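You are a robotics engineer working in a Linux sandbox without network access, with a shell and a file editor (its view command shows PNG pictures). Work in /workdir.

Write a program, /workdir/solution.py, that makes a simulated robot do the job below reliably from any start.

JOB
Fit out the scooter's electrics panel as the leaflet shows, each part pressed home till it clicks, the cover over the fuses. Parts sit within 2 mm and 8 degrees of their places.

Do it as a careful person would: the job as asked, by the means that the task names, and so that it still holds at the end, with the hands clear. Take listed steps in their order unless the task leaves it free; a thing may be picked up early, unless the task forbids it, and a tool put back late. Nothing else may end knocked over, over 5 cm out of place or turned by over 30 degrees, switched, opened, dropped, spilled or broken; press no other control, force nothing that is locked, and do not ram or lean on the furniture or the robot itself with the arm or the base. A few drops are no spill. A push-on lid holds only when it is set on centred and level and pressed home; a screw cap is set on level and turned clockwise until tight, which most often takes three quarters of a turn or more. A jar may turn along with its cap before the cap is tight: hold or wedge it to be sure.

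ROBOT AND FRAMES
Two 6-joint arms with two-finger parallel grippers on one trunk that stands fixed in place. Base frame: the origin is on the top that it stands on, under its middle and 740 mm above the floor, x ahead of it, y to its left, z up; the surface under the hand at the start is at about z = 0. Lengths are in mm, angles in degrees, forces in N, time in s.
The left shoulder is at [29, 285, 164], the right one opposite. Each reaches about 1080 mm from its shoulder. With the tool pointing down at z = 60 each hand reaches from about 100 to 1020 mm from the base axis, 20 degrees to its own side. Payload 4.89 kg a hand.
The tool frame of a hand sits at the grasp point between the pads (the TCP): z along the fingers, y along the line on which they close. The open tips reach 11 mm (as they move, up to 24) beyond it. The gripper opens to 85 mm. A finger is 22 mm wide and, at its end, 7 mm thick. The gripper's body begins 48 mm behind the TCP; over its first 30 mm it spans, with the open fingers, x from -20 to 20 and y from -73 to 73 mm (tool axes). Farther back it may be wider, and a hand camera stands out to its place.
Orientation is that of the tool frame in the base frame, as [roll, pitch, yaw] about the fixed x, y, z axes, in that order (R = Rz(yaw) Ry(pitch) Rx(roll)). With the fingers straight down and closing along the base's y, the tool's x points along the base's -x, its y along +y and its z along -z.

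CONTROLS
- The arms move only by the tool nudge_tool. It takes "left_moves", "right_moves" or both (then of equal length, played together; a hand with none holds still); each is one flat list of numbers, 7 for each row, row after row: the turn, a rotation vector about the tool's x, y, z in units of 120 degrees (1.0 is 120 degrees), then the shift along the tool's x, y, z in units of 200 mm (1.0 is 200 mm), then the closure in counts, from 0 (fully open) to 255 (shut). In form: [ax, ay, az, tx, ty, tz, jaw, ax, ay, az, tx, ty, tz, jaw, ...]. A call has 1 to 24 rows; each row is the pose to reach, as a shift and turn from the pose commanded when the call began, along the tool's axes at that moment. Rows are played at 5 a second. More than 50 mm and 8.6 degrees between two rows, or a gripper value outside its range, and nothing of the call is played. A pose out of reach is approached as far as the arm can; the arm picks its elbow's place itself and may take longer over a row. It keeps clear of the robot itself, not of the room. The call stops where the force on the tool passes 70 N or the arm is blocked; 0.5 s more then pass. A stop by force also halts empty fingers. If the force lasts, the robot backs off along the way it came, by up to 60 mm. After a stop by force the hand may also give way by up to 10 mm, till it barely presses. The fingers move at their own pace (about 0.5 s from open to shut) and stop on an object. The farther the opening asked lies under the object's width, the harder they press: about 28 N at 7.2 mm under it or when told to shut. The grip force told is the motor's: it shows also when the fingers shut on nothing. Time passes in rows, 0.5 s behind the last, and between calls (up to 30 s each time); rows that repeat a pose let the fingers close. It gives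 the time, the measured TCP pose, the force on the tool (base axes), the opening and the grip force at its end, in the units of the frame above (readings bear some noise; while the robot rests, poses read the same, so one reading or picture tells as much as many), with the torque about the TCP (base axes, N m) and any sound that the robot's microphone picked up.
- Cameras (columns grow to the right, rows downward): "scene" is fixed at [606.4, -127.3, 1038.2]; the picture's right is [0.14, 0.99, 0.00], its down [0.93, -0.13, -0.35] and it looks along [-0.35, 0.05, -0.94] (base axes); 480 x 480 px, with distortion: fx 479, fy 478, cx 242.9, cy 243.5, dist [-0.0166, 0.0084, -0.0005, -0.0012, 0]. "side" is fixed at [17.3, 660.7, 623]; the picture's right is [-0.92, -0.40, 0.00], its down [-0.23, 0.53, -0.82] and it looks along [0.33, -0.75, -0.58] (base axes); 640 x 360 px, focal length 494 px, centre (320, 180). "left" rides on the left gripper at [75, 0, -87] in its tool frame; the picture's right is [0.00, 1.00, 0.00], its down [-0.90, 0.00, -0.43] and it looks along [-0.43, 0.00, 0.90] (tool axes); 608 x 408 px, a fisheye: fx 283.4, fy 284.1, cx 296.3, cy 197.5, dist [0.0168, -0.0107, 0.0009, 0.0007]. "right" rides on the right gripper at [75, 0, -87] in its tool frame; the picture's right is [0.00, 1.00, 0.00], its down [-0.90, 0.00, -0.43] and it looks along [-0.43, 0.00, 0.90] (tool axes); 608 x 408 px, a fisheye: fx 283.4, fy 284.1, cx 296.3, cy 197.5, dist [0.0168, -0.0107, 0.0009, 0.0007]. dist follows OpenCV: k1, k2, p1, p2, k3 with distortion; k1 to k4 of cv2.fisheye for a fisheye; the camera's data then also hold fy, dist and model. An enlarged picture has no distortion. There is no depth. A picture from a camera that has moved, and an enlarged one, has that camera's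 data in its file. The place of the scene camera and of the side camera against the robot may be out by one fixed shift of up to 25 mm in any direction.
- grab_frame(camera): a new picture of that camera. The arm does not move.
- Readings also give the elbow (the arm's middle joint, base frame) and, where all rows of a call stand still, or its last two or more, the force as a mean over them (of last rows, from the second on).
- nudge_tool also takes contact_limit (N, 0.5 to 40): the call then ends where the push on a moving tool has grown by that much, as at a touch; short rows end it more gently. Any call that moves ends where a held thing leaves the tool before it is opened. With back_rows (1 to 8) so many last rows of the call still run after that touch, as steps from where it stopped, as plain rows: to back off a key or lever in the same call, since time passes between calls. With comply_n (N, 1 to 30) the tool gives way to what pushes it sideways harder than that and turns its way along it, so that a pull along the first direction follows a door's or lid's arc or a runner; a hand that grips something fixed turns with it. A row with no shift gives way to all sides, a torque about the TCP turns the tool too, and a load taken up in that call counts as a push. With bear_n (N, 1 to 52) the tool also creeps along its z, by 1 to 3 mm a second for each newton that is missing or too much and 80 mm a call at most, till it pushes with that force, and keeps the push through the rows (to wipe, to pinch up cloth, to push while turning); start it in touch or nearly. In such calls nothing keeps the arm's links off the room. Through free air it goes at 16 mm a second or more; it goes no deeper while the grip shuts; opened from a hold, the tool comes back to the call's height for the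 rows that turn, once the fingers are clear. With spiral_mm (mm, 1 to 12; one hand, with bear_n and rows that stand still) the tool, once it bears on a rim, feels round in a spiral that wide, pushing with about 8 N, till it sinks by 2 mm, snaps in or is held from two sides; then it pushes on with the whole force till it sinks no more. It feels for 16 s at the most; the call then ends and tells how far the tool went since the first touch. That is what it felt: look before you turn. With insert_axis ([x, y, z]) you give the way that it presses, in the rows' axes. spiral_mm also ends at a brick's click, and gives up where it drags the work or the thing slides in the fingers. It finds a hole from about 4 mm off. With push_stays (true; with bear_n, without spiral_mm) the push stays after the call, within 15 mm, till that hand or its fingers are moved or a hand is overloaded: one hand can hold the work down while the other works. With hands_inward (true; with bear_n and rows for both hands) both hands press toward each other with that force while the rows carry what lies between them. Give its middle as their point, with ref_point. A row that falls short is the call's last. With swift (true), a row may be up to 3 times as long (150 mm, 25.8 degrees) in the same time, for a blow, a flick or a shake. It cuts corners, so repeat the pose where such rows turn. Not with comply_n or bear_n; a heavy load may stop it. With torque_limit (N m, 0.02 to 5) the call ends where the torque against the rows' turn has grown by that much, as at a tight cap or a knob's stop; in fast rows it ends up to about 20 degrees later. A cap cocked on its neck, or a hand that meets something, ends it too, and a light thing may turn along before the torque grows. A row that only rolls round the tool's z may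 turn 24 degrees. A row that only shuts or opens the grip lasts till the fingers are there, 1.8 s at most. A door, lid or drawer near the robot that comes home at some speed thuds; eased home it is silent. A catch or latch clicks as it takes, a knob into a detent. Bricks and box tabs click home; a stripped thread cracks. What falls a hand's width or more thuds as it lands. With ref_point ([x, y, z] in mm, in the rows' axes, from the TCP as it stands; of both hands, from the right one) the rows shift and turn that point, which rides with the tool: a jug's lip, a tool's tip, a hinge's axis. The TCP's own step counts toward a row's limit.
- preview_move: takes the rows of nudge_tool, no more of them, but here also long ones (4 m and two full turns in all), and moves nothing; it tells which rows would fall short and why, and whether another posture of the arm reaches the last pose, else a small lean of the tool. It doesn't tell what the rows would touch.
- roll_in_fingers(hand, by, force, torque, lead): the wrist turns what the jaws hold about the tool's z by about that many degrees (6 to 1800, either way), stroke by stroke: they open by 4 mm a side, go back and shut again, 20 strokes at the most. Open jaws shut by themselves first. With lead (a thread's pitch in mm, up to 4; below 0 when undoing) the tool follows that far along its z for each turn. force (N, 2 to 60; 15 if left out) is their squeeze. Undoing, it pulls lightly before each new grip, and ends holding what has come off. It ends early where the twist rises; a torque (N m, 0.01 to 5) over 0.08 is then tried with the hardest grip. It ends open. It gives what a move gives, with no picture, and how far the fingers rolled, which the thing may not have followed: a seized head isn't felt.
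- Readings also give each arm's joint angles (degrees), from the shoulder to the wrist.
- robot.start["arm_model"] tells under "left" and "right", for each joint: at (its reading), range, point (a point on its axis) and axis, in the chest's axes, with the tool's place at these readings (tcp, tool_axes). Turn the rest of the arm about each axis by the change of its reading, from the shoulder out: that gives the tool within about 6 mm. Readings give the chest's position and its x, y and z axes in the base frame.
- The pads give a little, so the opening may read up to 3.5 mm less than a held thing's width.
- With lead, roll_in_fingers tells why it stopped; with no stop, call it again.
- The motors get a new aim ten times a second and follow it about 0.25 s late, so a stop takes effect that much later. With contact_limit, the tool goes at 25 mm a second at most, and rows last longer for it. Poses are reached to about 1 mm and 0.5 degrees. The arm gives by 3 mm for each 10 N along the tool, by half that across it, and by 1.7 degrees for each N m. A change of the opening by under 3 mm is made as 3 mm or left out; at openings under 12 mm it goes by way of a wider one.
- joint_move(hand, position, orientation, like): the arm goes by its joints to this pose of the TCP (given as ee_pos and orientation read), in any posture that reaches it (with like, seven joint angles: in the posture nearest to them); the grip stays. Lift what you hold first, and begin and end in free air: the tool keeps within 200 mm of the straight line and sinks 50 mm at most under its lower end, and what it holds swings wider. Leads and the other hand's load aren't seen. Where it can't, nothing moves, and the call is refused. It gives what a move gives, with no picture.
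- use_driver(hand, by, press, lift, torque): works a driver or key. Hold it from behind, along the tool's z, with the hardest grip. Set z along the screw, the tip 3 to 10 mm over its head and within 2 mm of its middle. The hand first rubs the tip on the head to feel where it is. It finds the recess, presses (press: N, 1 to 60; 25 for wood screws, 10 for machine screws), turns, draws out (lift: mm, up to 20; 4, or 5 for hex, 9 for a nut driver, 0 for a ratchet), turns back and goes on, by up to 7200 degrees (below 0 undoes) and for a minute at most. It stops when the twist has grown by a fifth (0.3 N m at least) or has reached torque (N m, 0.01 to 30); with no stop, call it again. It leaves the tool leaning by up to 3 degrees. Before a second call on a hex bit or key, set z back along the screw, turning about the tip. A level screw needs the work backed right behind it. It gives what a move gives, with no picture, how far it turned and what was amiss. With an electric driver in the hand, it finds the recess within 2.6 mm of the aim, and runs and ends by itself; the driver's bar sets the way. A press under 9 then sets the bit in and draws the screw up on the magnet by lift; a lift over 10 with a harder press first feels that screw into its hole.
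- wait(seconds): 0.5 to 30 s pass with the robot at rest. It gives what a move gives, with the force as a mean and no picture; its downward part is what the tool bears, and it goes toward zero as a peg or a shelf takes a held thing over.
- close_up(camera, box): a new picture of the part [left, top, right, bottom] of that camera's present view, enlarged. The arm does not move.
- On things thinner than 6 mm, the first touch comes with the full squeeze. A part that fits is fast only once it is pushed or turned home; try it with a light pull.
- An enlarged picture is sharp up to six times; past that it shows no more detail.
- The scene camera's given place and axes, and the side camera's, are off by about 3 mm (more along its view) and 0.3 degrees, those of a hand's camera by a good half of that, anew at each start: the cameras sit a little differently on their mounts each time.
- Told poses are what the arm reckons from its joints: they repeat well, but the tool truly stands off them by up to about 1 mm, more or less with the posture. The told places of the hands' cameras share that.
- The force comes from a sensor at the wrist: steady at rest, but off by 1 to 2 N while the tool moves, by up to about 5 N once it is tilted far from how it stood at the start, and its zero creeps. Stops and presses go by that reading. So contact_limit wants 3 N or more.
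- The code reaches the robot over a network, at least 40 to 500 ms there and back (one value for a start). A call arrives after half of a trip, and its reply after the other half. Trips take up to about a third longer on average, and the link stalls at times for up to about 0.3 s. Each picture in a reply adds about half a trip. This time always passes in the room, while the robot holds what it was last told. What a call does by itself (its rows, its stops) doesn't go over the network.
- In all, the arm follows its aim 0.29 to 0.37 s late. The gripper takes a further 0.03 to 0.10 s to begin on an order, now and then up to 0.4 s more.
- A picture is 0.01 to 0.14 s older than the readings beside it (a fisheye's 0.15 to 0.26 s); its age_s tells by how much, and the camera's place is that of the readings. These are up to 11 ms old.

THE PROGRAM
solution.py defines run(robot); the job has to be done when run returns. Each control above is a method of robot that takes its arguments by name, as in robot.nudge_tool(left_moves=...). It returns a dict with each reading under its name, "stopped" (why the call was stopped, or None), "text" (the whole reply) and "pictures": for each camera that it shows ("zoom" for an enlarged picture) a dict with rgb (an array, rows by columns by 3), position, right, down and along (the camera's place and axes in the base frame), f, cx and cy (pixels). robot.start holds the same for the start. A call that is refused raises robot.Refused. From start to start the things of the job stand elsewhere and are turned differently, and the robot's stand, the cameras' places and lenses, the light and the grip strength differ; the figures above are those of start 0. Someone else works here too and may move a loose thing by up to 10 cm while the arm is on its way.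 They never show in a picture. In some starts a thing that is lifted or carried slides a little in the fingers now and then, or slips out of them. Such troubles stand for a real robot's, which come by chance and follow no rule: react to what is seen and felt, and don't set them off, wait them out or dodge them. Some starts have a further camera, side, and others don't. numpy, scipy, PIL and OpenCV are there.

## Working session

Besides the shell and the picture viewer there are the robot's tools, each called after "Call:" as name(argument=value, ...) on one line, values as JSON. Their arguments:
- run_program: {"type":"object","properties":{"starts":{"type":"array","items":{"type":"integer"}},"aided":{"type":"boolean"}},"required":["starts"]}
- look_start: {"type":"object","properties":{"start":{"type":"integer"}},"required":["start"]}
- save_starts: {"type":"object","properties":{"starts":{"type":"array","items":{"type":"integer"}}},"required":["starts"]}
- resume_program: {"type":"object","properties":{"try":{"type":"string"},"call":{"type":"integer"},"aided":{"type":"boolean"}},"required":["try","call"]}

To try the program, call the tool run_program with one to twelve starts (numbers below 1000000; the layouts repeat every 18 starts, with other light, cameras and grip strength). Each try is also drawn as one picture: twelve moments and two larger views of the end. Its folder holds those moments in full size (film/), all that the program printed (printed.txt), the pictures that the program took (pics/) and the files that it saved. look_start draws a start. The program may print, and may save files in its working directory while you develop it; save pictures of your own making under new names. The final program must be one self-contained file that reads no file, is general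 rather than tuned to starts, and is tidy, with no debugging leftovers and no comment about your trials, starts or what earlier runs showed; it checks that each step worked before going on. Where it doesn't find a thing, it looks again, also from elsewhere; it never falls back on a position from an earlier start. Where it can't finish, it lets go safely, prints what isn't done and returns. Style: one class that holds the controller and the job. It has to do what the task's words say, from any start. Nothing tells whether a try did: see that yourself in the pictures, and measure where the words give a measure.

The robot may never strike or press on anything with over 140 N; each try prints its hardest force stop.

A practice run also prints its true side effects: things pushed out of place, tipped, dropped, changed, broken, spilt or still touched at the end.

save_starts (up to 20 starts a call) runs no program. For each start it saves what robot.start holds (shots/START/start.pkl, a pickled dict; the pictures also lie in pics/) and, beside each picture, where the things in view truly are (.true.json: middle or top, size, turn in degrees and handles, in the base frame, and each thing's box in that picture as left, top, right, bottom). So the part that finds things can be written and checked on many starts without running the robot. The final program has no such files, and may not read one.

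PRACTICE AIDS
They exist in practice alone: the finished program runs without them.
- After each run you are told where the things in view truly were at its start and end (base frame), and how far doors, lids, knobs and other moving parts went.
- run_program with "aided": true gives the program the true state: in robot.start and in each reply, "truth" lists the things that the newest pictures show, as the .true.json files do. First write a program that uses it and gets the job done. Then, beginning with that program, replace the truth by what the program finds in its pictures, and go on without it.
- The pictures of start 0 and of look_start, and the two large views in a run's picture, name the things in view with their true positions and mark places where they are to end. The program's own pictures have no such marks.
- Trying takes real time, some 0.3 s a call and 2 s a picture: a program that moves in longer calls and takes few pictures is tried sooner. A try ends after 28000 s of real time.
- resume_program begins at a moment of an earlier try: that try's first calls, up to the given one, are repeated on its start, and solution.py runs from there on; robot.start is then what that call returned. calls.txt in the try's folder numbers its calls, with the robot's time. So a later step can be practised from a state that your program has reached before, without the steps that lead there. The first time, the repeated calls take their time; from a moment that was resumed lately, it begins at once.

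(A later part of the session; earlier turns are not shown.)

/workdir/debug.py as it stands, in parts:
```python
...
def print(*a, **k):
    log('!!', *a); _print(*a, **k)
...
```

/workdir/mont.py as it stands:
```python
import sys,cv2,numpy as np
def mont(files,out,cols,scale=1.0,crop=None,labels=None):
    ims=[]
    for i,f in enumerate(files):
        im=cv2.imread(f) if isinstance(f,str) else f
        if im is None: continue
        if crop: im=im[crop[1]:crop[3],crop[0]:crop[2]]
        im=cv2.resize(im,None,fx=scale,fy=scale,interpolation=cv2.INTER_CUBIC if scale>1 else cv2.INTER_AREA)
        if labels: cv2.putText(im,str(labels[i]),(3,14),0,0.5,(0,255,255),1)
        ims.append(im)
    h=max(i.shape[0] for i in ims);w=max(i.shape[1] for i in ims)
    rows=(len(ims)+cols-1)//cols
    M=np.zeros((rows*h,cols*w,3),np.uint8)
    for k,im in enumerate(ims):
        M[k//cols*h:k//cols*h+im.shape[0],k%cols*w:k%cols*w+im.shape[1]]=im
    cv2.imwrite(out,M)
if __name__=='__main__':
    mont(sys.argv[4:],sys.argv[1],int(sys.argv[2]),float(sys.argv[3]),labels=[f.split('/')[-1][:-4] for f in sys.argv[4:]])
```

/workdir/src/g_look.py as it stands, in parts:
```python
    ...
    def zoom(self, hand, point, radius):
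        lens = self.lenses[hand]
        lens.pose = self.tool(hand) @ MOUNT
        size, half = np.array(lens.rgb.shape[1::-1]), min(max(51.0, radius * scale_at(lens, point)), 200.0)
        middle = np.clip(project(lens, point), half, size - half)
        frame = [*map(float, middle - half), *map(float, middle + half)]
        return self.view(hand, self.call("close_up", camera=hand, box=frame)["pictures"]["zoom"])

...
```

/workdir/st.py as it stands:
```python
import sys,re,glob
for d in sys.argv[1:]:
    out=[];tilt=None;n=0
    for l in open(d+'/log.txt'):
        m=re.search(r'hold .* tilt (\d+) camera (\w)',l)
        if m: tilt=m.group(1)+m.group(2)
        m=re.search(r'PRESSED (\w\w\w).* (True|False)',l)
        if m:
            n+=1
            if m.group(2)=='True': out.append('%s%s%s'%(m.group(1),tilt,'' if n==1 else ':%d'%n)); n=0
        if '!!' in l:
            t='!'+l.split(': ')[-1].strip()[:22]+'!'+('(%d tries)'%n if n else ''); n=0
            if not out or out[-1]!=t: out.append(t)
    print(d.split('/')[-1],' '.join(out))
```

```bash
cd /workdir && for n in 512 513 514 515; do echo == $n; grep -n "PUSH HOME\|home \(True\|False\)\|!!" runs/031_start$n/log.txt | cut -c1-80 | paste -sd' ' | fold -w 220; done; python st.py runs/031*; awk '/PUSH HOME/{f=1} f' runs/031_start514/log.txt | head -90 | cut -c1-170
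```

```text
== 512
23:[46 94] !! starter relay: it has left the fingers 123:[194 269] !! starter relay: it does not click home 352:[612 1026] PUSH HOME starter relay 364:[624 1048] home True 365:[624 1048] PUSH HOME lamp relay 376:[637 107
0] home True 377:[637 1070] PUSH HOME flasher relay 387:[649 1090] home True 388:[649 1090] PUSH HOME voltage regulator 398:[661 1111] home True 399:[661 1111] PUSH HOME ignition unit 409:[673 1131] home True 410:[673 11
31] PUSH HOME diode pack 421:[684 1151] home True 422:[684 1151] PUSH HOME green fuse 433:[697 1173] home True 434:[697 1173] PUSH HOME yellow fuse 445:[710 1195] home True 446:[710 1195] PUSH HOME blue fuse 457:[723 121
7] home True 458:[723 1217] PUSH HOME red fuse 469:[736 1239] home True 470:[736 1239] PUSH HOME orange fuse 481:[749 1261] home True
== 513
30:[62 138] !! starter relay: it is not where it was 247:[457 844] PUSH HOME starter relay 260:[472 872] home True 261:[472 872] PUSH HOME lamp relay 272:[485 894] home True 273:[485 894] PUSH HOME flasher relay 283:[497
 915] home True 284:[497 915] PUSH HOME voltage regulator 294:[509 937] home True 295:[509 937] PUSH HOME ignition unit 305:[521 958] home True 306:[521 958] PUSH HOME diode pack 317:[534 981] home True 318:[534 981] PUS
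H HOME green fuse 328:[547 1003] home True 329:[547 1003] PUSH HOME yellow fuse 340:[558 1024] home True 341:[558 1024] PUSH HOME blue fuse 352:[571 1046] home True 353:[571 1046] PUSH HOME red fuse 364:[584 1068] home T
rue 365:[584 1068] PUSH HOME orange fuse 376:[597 1091] home True
== 514
227:[408 700] PUSH HOME starter relay 239:[422 724] home True 240:[422 724] PUSH HOME lamp relay 251:[435 746] home True 252:[435 746] PUSH HOME flasher relay 263:[446 766] home True 264:[446 766] PUSH HOME voltage regul
ator 274:[456 784] home True 275:[456 784] PUSH HOME ignition unit 285:[468 805] home True 286:[468 805] PUSH HOME diode pack 297:[480 825] home True 298:[480 825] PUSH HOME green fuse 309:[493 847] home True 310:[493 84
7] PUSH HOME yellow fuse 321:[506 869] home True 322:[506 869] PUSH HOME blue fuse 333:[519 891] home True 334:[519 891] PUSH HOME red fuse 345:[530 910] home True 346:[530 910] PUSH HOME orange fuse 357:[541 930] home T
rue
== 515
36:[68 133] !! lamp relay: it is not where it was 258:[482 937] PUSH HOME starter relay 271:[497 966] home True 272:[497 966] PUSH HOME lamp relay 283:[510 990] home True 284:[510 990] PUSH HOME flasher relay 294:[521 10
12] home True 295:[521 1012] PUSH HOME voltage regulator 305:[533 1034] home True 306:[533 1034] PUSH HOME ignition unit 316:[545 1056] home True 317:[545 1056] PUSH HOME diode pack 328:[558 1080] home True 329:[558 1080
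] PUSH HOME green fuse 340:[571 1104] home True 341:[571 1104] PUSH HOME yellow fuse 352:[583 1126] home True 353:[583 1126] PUSH HOME blue fuse 364:[596 1150] home True 365:[596 1150] PUSH HOME red fuse 376:[609 1174] h
ome True 377:[609 1174] PUSH HOME orange fuse 388:[622 1198] home True
031_start512 !it has left the finger! !it does not click home!(13 tries) sta0t lam60t fla46l vol0l ign1l dio59t gre30l yel30l blu30l red30l ora30l fus0t:12
031_start513 !it is not where it was! sta45l lam46l fla29l vol0t ign0t dio31l gre30l yel30l blu30l red30l ora30l fus1l:12
031_start514 sta61t lam60t fla59t vol0t ign1t dio30l gre30l yel30l blu30l red30l ora30l fus0t:12
031_start515 sta46l !it is not where it was! lam45l fla45l vol15t ign16t dio30l gre30l yel30l blu30l red30l ora30l fus1t:12
[408 700] PUSH HOME starter relay
[409 703] shut 0.0 21.2 F [-0.5 -1.8 -0.2]
[414 712]  reply stopped in row 13 (right hand): the force on the tool changed by as much as was asked; the commanded pose now lies on the row's line, as far along as the
[414 712] press to [404.74 124.91 85.32] F [0.2 -0.1 1.1]
[415 714]  [405.2 124.3 85.] F [-0.6 -0.9 5.3] op 0.0
[416 716]  [406.1 124.5 84.5] F [1.4 -3.2 13.1] op 0.0
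[417 717]  [406.3 124.4 84.4] F [-0.5 -2. 20.4] op 0.0
[418 719]  [406.4 124.4 84.3] F [-1.8 -3.7 27.2] op 0.0
[419 720]  [406.4 124.2 84.3] F [-1.9 -1.9 31.] op 0.0
[420 722]  [406.3 124.2 84.2] F [-0.9 -3.8 37.4] op 0.0
[421 723]  [406. 123.8 84.5] F [3.2 3.1 16.6] op 0.0
[421 723] PRESSED None False
[422 724] home True
[422 724] PUSH HOME lamp relay
[427 734]  reply stopped in row 12 (right hand): the force on the tool changed by as much as was asked; the commanded pose now lies on the row's line, as far along as the
[427 734] press to [404.71 69.91 85.32] F [0. -0.1 1.]
[428 736]  [405.1 70.2 84.8] F [-0.9 -0.9 5.6] op 0.0
[429 737]  [405.7 70. 84.4] F [1.1 -0.5 13.7] op 0.0
[430 739]  [405.8 69.9 84.3] F [-0.4 -1.9 21.1] op 0.0
[431 740]  [405.9 70. 84.2] F [-2.1 -3.4 28.1] op 0.0
[432 742]  [406. 69.9 84.1] F [-2.9 -2.3 34.4] op 0.0
[433 744]  [405.9 69.9 84.1] F [-2.1 -4. 41.4] op 0.0
[434 745]  [405.5 69.5 84.3] F [3.4 3.5 15.5] op 0.0
[434 745] PRESSED None False
[435 746] home True
[435 746] PUSH HOME flasher relay
[438 754]  reply stopped in row 13 (right hand): the force on the tool changed by as much as was asked; the commanded pose now lies on the row's line, as far along as the
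[438 754] press to [404.69 14.91 89.32] F [0.2 0. 1.5]
[439 756]  [404.9 14.9 88.4] F [-0.8 -1. 5.9] op 0.0
[440 757]  [405. 15.1 88.3] F [-3. -1.8 15.7] op 0.0
[441 759]  [405. 14.9 88.2] F [-3.6 -0.6 22.4] op 0.0
[442 760]  [404.8 14.8 88.1] F [-2.8 -2.3 29.5] op 0.0
[443 762]  [404.5 14.8 88.2] F [-1.2 -1.9 35.5] op 0.0
[444 763]  [404.4 14.8 88.1] F [-2.4 -2.9 42.9] op 0.0
[445 764]  [404. 14.5 88.3] F [3.6 2.8 16.1] op 0.0
[445 764] PRESSED None False
[446 766] home True
[446 766] PUSH HOME voltage regulator
[449 774]  reply stopped in row 13 (right hand): the force on the tool changed by as much as was asked; the commanded pose now lies on the row's line, as far along as the
[449 774] press to [329.65 -62.05 79.52] F [-0.1 -0.4 1.5]
[450 776]  [329.5 -62.3 79.] F [-1.2 -1.1 6.4] op 0.0
[451 777]  [329.6 -62.3 78.9] F [-3.7 -2.9 17.] op 0.0
[452 779]  [329.5 -62.3 78.9] F [-2.1 -1.9 24.1] op 0.0
[453 780]  [329.5 -62.3 78.8] F [-3.7 -2.9 31.9] op 0.0
[454 782]  [329.4 -62.3 78.8] F [-2.2 -2. 38.9] op 0.0
[455 783]  [329.4 -62.4 79.] F [3.9 2.1 12.] op 0.0
[455 783] PRESSED None False
[456 784] home True
[456 784] PUSH HOME ignition unit
[461 794]  reply stopped in row 13 (right hand): the force on the tool changed by as much as was asked; the commanded pose now lies on the row's line, as far along as the
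[461 794] press to [404.65 -55.09 79.32] F [-0.4 -0.3 1.]
[462 796]  [405. -54.8 78.8] F [-1.5 -1.3 6.1] op 0.0
[463 798]  [405. -54.8 78.7] F [-3.2 0.2 15.7] op 0.0
[464 799]  [405. -54.8 78.7] F [-5. -0.7 23.4] op 0.0
[465 801]  [405. -54.8 78.7] F [-4.2 -2.6 30.8] op 0.0
[466 802]  [404.9 -54.8 78.6] F [-2.7 -1.2 37.2] op 0.0
[467 803]  [404.9 -54.9 78.7] F [3.2 2.7 14.2] op 0.0
[467 803] PRESSED None False
[468 805] home True
[468 805] PUSH HOME diode pack
[472 814]  reply stopped in row 12 (right hand): the force on the tool changed by as much as was asked; the commanded pose now lies on the row's line, as far along as the
[472 814] press to [324.68 -5.05 77.32] F [0.1 -0.6 1.2]
[473 815]  [324.9 -4.8 77.5] F [-0.9 -1.7 6.] op 0.0
[474 817]  [325.1 -4.6 76.4] F [-2.7 -3.4 14.7] op 0.0
[475 818]  [324.7 -4.8 76.1] F [-2.1 -2.2 20.6] op 0.0
[476 820]  [324.7 -4.8 76.] F [-3.3 -3.8 28.5] op 0.0
[477 821]  [324.6 -4.8 76.] F [-3.1 -2.1 35.8] op 0.0
[478 823]  [324.4 -4.8 75.9] F [-2.2 -4. 43.2] op 0.0
[479 824]  [323.6 -5.2 76.2] F [3.8 3.6 14.8] op 0.0
[479 824] PRESSED None False
[480 825] home True
[480 825] PUSH HOME green fuse
[485 836]  reply stopped in row 13 (right hand): the force on the tool changed by as much as was asked; the commanded pose now lies on the row's line, as far along as the
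[485 836] press to [324.69 28.95 68.32] F [0.3 -0.2 1.4]
[486 837]  [324.6 29.9 67.4] F [-0.6 -1.3 6.] op 0.0
[487 839]  [324.7 29.7 67.] F [-2. -0.7 14.9] op 0.0
[488 840]  [324.7 30.2 66.5] F [-1.1 -1.9 22.4] op 0.0
[489 842]  [324.7 30.2 66.3] F [-1.8 -1.8 29.6] op 0.0
[490 843]  [324.7 30.3 66.3] F [-2.5 -2.1 34.5] op 0.0
[491 845]  [324.6 30.2 66.2] F [-3.3 -1.8 41.6] op 0.0
[492 846]  [324.3 29.1 66.7] F [3.3 1. 16.1] op 0.0
[492 846] PRESSED None False
[493 847] home True
[493 847] PUSH HOME yellow fuse
[498 857]  reply stopped in row 13 (right hand): the force on the tool changed by as much as was asked; the commanded pose now lies on the row's line, as far along as the
[498 857] press to [324.71 52.95 68.32] F [0.4 0.3 1.4]
[499 859]  [324.5 53.2 68.2] F [-0.5 -0.7 5.8] op 0.0
[500 860]  [324.9 53.3 66.9] F [-1.5 -0.7 12.4] op 0.0
[501 862]  [324.9 53.4 66.6] F [-3. -1.4 19.8] op 0.0
[502 863]  [324.7 53.7 66.4] F [-1.3 -1.3 26.4] op 0.0
```

View /workdir/runs/031_start515/film.png

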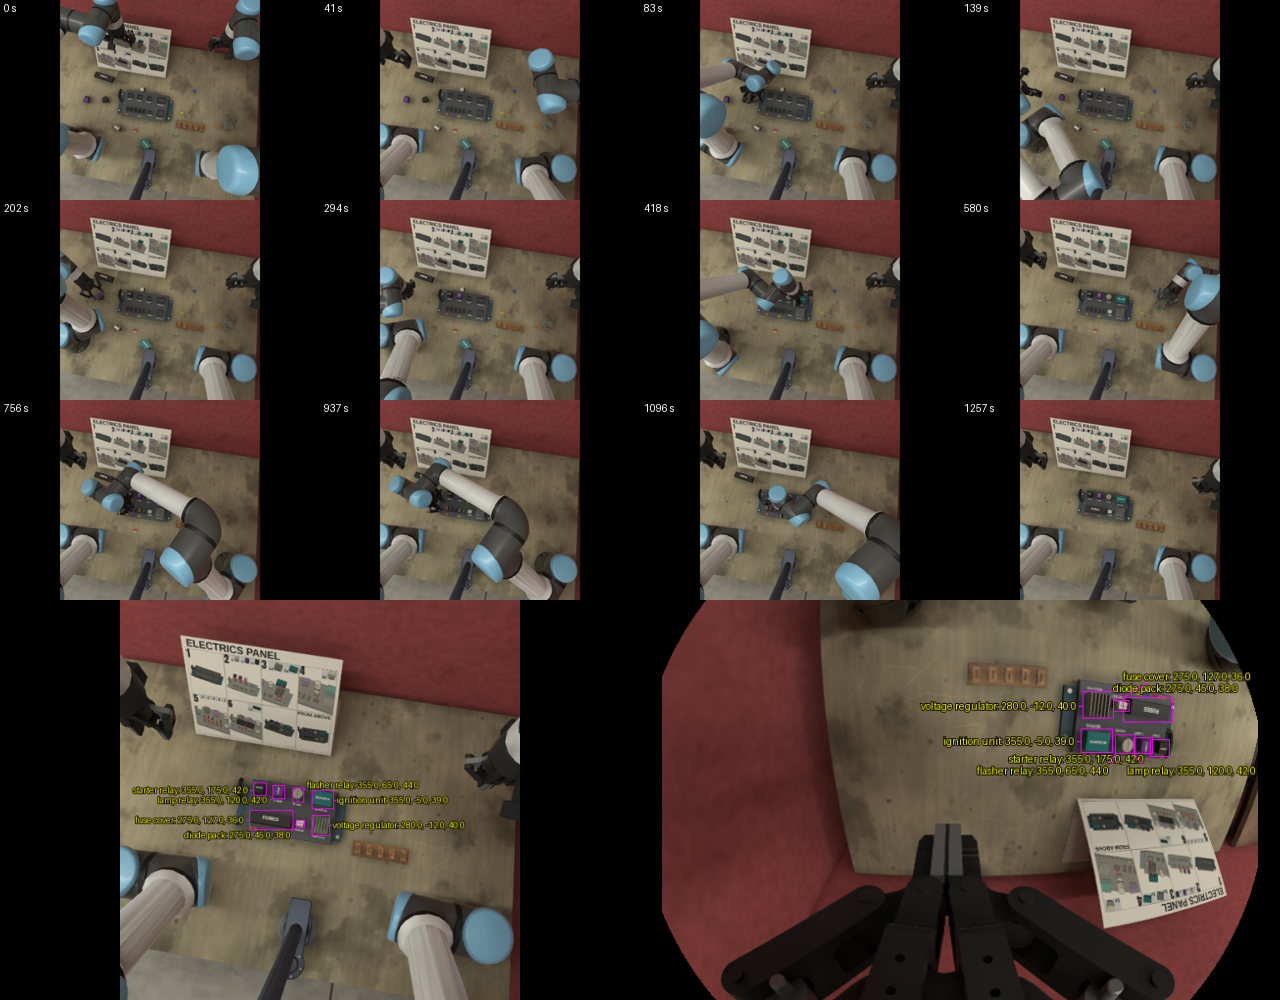

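```bash
cd /workdir && ls v | head -80 | paste -sd' '; ls runs | head -30 | paste -sd' '; ls runs/001*/pics | head -30 | paste -sd' '; sed -n 1,140p src/a_geometry.py
```

```text
a.png b.png c.png m.png m1.png
002_start2 003_start2 004_start2 005_start2 006_start0 006_start1 006_start3 006_start4 006_start5 006_start6 007_start10 007_start11 007_start12 007_start13 007_start14 007_start15 007_start16 007_start17 007_start2 007_start7 007_start8 007_start9 008_start2 008_start20 008_start38 008_start56 009_start0 009_start1 009_start2 009_start4

"""Fits out the scooter's electrics panel. Lengths are in mm, angles in degrees, poses are 4x4 matrices."""
import contextlib
import functools
import itertools
from types import SimpleNamespace as Record

import cv2
import numpy as np
from scipy.sparse.csgraph import dijkstra
from scipy.spatial.transform import Rotation

# ---------------------------------------------------------------- poses


def shift(x=0.0, y=0.0, z=0.0):
    pose = np.eye(4)
    pose[:3, 3] = x, y, z
    return pose


def turn(axis, degrees):
    i, j = {"x": (1, 2), "y": (2, 0), "z": (0, 1)}[axis]
    c, s = np.cos(np.radians(degrees)), np.sin(np.radians(degrees))
    pose = np.eye(4)
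    pose[i, i], pose[i, j], pose[j, i], pose[j, j] = c, -s, s, c
    return pose


def pose_of(rotation, position=(0, 0, 0)):
    pose = np.eye(4)
    pose[:3, :3], pose[:3, 3] = np.asarray(rotation)[:3, :3], position
    return pose


def inverse(pose):
    return pose_of(pose[:3, :3].T, -pose[:3, :3].T @ pose[:3, 3])


def apply(pose, points):
    return np.asarray(points, float) @ pose[:3, :3].T + pose[:3, 3]


def rotation_vector(pose):
    return Rotation.from_matrix(pose[:3, :3]).as_rotvec(degrees=True)


def spin(vector):
    return pose_of(Rotation.from_rotvec(vector, degrees=True).as_matrix())


def about(point, motion):
    """The turn `motion`, made round `point`."""
    return shift(*point) @ motion @ shift(*-np.asarray(point, float))


def apart(a, b):
    """Distance and angle between two poses."""
    cosine = (np.trace(a[:3, :3].T @ b[:3, :3]) - 1) / 2
    return np.linalg.norm(a[:3, 3] - b[:3, 3]), np.degrees(np.arccos(np.clip(cosine, -1, 1)))


def between(a, b, share):
    pose = a @ spin(rotation_vector(inverse(a) @ b) * share)
    pose[:3, 3] = a[:3, 3] + share * (b[:3, 3] - a[:3, 3])
    return pose


def unit(vectors):
    vectors = np.asarray(vectors, float)
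    return vectors / (np.linalg.norm(vectors, axis=-1, keepdims=True) + 1e-12)


def bearing(vector):
    return np.degrees(np.arctan2(vector[1], vector[0]))


def wrapped(degrees, period=360.0):
    return (degrees + period / 2) % period - period / 2


# ---------------------------------------------------------------- the things

CORNERS = np.array(list(itertools.product((-1, 1), repeat=3)))


def box(size, bottom=0.0, x=0.0, y=0.0, radius=0.0, colour=None, round=False, hollow=False):
    """An upright box (or cylinder) with rounded edges, in the frame of the thing that it belongs to."""
    half = np.array(size, float) / 2
    return Record(centre=np.array([x, y, bottom + half[2]]), half=half, radius=radius, colour=colour, round=round,
                  hollow=hollow)


def plugged(body, plug, seat, ways, fins=()):
    return Record(kind="unit", solids=[body, box((*plug, 8.5), radius=0.5, colour="black"), *fins], socket=plug,
                  seat=seat, ways=ways)


def fuse(colour, y):
    blades = [box((5.1, 0.8, 6.5), x=x) for x in (-4.6, 4.6)]
    return Record(kind="fuse", solids=[box((19.1, 5.2, 13), 6.5, radius=0.7, colour=colour), *blades],
                  socket=(19.1, 5.2), seat=(-35, y), ways=2)


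FIN_PITCH = 8.28
# The parts in the leaflet's order. A part's frame lies under its middle and has the panel's axes once it is fitted;
# `seat` is its place on the panel and `ways` tells in how many turns it fits there.
PARTS = {
    "starter relay": plugged(box((28, 28, 28), 8.5, radius=1.7, colour="black"), (20, 20), (45, 95), 4),
    "lamp relay": plugged(box((28, 28, 28), 8.5, radius=1.7, colour="purple"), (20, 20), (45, 40), 4),
    "flasher relay": plugged(box((30, 30, 32), 8.5, radius=1.2, colour="metal", round=True), (18, 18), (45, -15), 4),
    "voltage regulator": plugged(box((46, 44, 12), 8.5, radius=1.0, colour="grey"), (28, 28), (-30, -92), 2,
                                 [box((46, 2.4, 11), 19.7, y=FIN_PITCH * (k - 2.5), radius=0.3) for k in range(6)]),
    "ignition unit": plugged(box((40, 56, 22), 8.5, radius=1.9, colour="teal"), (24, 40), (45, -85), 2),
    "diode pack": plugged(box((16, 22, 20), 8.5, radius=1.6, colour="white"), (10, 16), (-35, -35), 2),
    "green fuse": fuse("green", -1),
    "yellow fuse": fuse("yellow", 23),
    "blue fuse": fuse("blue", 47),
    "red fuse": fuse("red", 71),
    "orange fuse": fuse("orange", 95),
    "fuse cover": Record(kind="cover", solids=[box((33, 115, 24), radius=0.5, colour="black"), box((28, 110, 0))],
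                         socket=None, seat=(-35, 47), ways=2),
}
LETTERING = box((18, 54, 0), 24)
PANEL_TOP, SOCKET_DEPTH = 24.6, 8.0
SOCKETS = [box((part.socket[0] + 6.8, part.socket[1] + 6.8, SOCKET_DEPTH), PANEL_TOP, *part.seat, hollow=True)
           for part in PARTS.values() if part.socket]
LABELS = [box((9, 18, 0), PANEL_TOP + 0.2, -66, part.seat[1], colour=part.solids[0].colour)
          for part in PARTS.values() if part.kind == "fuse"]
RIMS = [box(np.where(axis, 3.4, 2 * socket.half), PANEL_TOP, *(socket.centre + side * axis * (socket.half - 1.7))[:2])
        for socket in SOCKETS for axis in np.eye(3)[:2] for side in (-1, 1)]
PINS = [box((4.1, 1.3, 0), PANEL_TOP + 0.3, *np.add(part.seat, np.multiply(part.socket, quarter)))
        for part in PARTS.values() if part.kind == "unit" for quarter in itertools.product((-0.25, 0.25), repeat=2)]
PANEL = [box((153, 255, PANEL_TOP), x=2.5, radius=2.6), *SOCKETS, *LABELS, *PINS]
PANEL_FACE = box((153, 255, 0), PANEL_TOP, x=2.5)
PANEL_BULK = [box((153, 255, PANEL_TOP - 10), 10, x=2.5), box((120, 307, 10), x=1), box((80, 42, 24), x=37, y=148)]
BLOCK = [box((44, 160, 4.8), radius=0.5, colour="brown"),
         *(box((29.8, 15.6, 6.2), 4.8, y=32.1 * k) for k in range(-2, 3))]
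SHEET, SHEET_FOOT = box((2, 420, 303)), box((3, 426, 45))
SHEET_LEAN = turn("y", 29.2)
ls: cannot access 'runs/001*/pics': No such file or directory
```

```bash
cd /workdir && ls pics | head -40 | paste -sd' '; ls runs/002_start2/pics | paste -sd' ' | cut -c1-1500; ls start0 start0/pics; cat start0/pics/000_scene.json | head -c 1500; ls shots | head -30 | paste -sd' '; cat shots/0/pics/000_scene.true.json | head -c 3000
```

```text
000_left.json 000_left.png 000_right.json 000_right.png 000_scene.json 000_scene.png 000_side.json 000_side.png 001_zoom.json 001_zoom.png 002_zoom.json 002_zoom.png 003_zoom.json 003_zoom.png 004_zoom.json 004_zoom.png 005_zoom.json 005_zoom.png 006_zoom.json 006_zoom.png 007_zoom.json 007_zoom.png 008_zoom.json 008_zoom.png 009_zoom.json 009_zoom.png 010_zoom.json 010_zoom.png
start0:
pics

start0/pics:
000_left.json
000_left.png
000_right.json
000_right.png
000_scene.json
000_scene.png
000_side.json
000_side.png
{"position": [606.4, -127.3, 1038.2], "right": [0.1442, 0.9896, 0.0], "down": [0.9253, -0.1348, -0.3545], "along": [-0.3508, 0.0511, -0.9351], "f": 479.0, "cx": 242.9, "cy": 243.5, "fy": 478.0, "dist": [-0.0166, 0.0084, -0.0005, -0.0012, 0], "model": "radial", "age_s": 0.076}0 1 10 11 12 13 14 15 16 17 2 3 4 5 6 7 8 9
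{"time_s": 0.0, "things": [{"name": "starter relay", "centre": [548.0, 263.0, 14.0], "size": [28.0, 28.0, 36.0], "yaw": -173.0, "tilt": 90, "foot_top_z": [0.0, 28.0], "box": [410, 351, 430, 371]}, {"name": "lamp relay", "centre": [157.0, -13.0, 14.0], "size": [28.0, 28.0, 36.0], "yaw": 180.0, "tilt": 90, "foot_top_z": [0.0, 28.0], "box": [254, 202, 268, 221]}, {"name": "flasher relay", "centre": [249.0, 48.0, 15.0], "size": [30.0, 30.0, 40.0], "yaw": 55.0, "tilt": 90, "foot_top_z": [0.0, 30.0], "box": [283, 234, 303, 252]}, {"name": "ignition unit", "centre": [231.0, -32.0, 15.0], "size": [56.0, 40.0, 30.0], "yaw": 177.0, "tilt": 0, "foot_top_z": [0.0, 31.0], "box": [249, 227, 268, 254]}, {"name": "voltage regulator", "centre": [396.0, -449.0, 16.0], "size": [44.0, 46.0, 31.0], "yaw": -93.0, "tilt": 0, "foot_top_z": [0.0, 31.0], "box": [65, 327, 89, 351]}, {"name": "diode pack", "centre": [398.0, 154.0, 8.0], "size": [22.0, 16.0, 29.0], "yaw": -88.0, "tilt": 90, "foot_top_z": [0.0, 16.0], "box": [346, 293, 358, 308]}, {"name": "orange fuse", "centre": [496.0, -111.0, 3.0], "size": [5.0, 19.0, 20.0], "yaw": 55.0, "tilt": 90, "foot_top_z": [0.0, 5.0], "box": [235, 358, 246, 369]}, {"name": "red fuse", "centre": [365.0, -276.0, 3.0], "size": [5.0, 19.0, 20.0], "yaw": 134.0, "tilt": 90, "foot_top_z": [0.0, 5.0], "box": [152, 309, 164, 320]}, {"name": "blue fuse", "centre": [277.0, -494.0, 3.0], "size": [5.0, 19.0, 20.0], "yaw": 93.0, "tilt": 90, "foot_top_z": [0.0, 5.0], "box": [53, 285, 63, 295]}, {"name": "yellow fuse", "centre": [200.0, -376.0, 3.0], "size": [5.0, 19.0, 20.0], "yaw": 4.0, "tilt": 90, "foot_top_z": [0.0, 5.0], "box": [104, 246, 113, 256]}, {"name": "green fuse", "centre": [206.0, -272.0, 3.0], "size": [5.0, 19.0, 20.0], "yaw": -154.0, "tilt": 90, "foot_top_z":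 [0.0, 5.0], "box": [150, 243, 160, 253]}, {"name": "fuse cover", "centre": [440.0, 220.0, 12.0], "size": [115.0, 33.0, 24.0], "yaw": 167.0, "tilt": 0, "foot_top_z": [0.0, 24.0], "box": [377, 287, 396, 336]}, {"name": "leaflet", "centre": [636.0, -119.0, 133.0], "size": [420.0, 193.0, 265.0], "yaw": -89.0, "tilt": 0, "foot_top_z": [0.0, 265.0], "box": [114, 368, 392, 489]}, {"name": "fuse block", "centre": [290.0, -340.0, 6.0], "size": [160.0, 44.0, 11.0], "yaw": -90.0, "tilt": 0, "foot_top_z": [0.0, 11.0], "box": [91, 271, 164, 301]}]}
```

```bash
cd /workdir && python mont.py v/m.png 3 0.7 pics/00[1-9]_zoom.png 2>&1 | tail -1; python - <<'E'
from PIL import Image; import glob
for f in sorted(glob.glob('pics/*zoom.png')): print(f, Image.open(f).size)
E
```

```text
ValueError: max() iterable argument is empty
```

View /workdir/v/m.png

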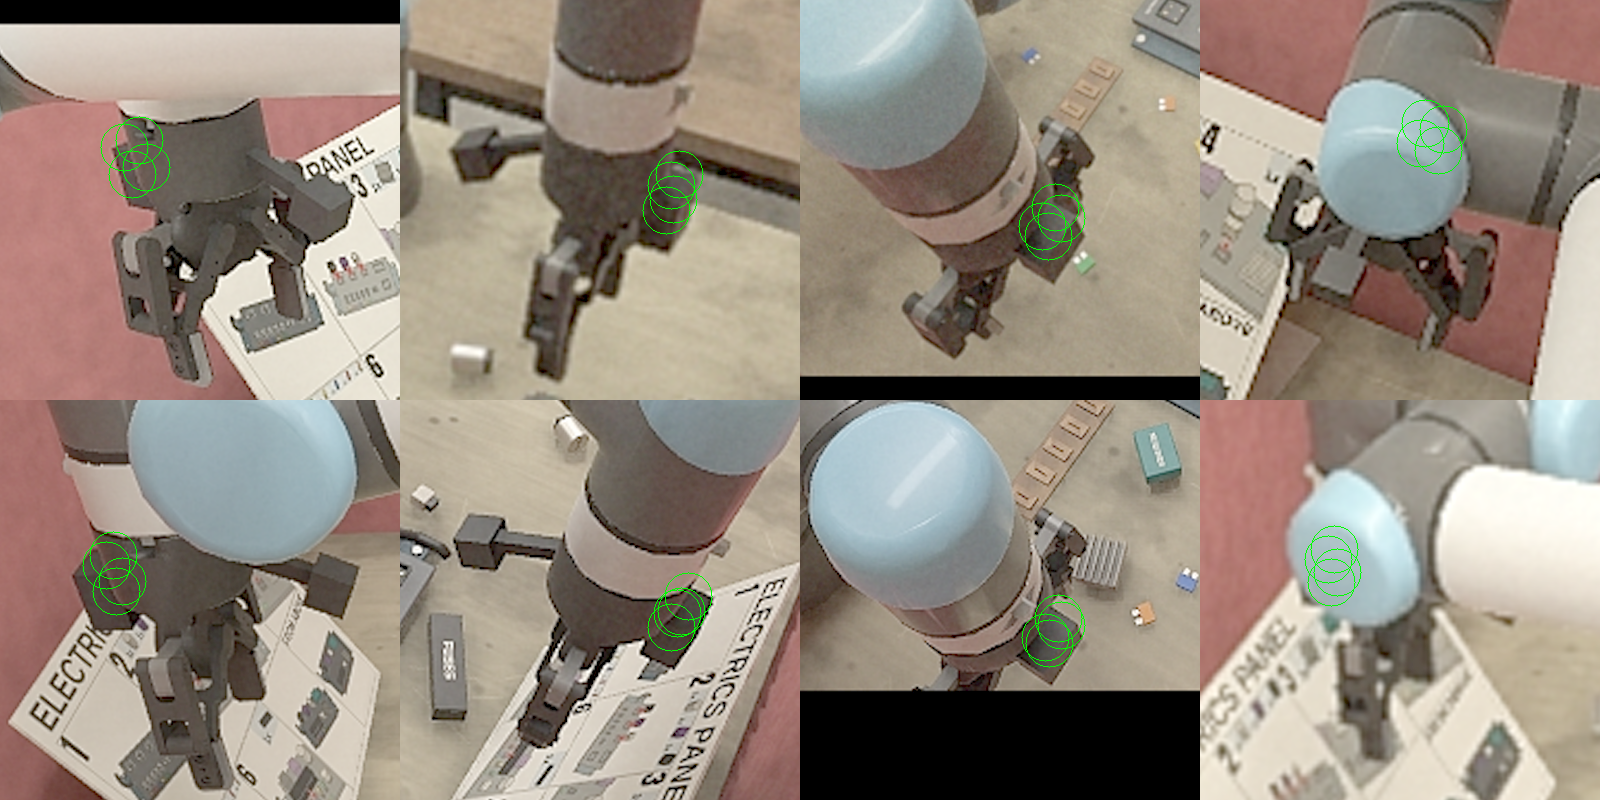

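```bash
cd /workdir && python mont.py v/m.png 4 0.6 runs/002_start2/pics/0*_zoom.png 2>&1 | tail -1; python - <<'E'
from PIL import Image; import glob
for f in sorted(glob.glob('runs/002_start2/pics/*zoom.png')): print(f, Image.open(f).size)
E
```

```text
runs/002_start2/pics/001_zoom.png (480, 480)
runs/002_start2/pics/002_zoom.png (480, 480)
runs/002_start2/pics/003_zoom.png (480, 480)
runs/002_start2/pics/004_zoom.png (480, 480)
runs/002_start2/pics/005_zoom.png (480, 480)
runs/002_start2/pics/006_zoom.png (480, 480)
runs/002_start2/pics/007_zoom.png (480, 480)
runs/002_start2/pics/008_zoom.png (480, 480)
runs/002_start2/pics/009_zoom.png (480, 480)
runs/002_start2/pics/010_zoom.png (480, 480)
```

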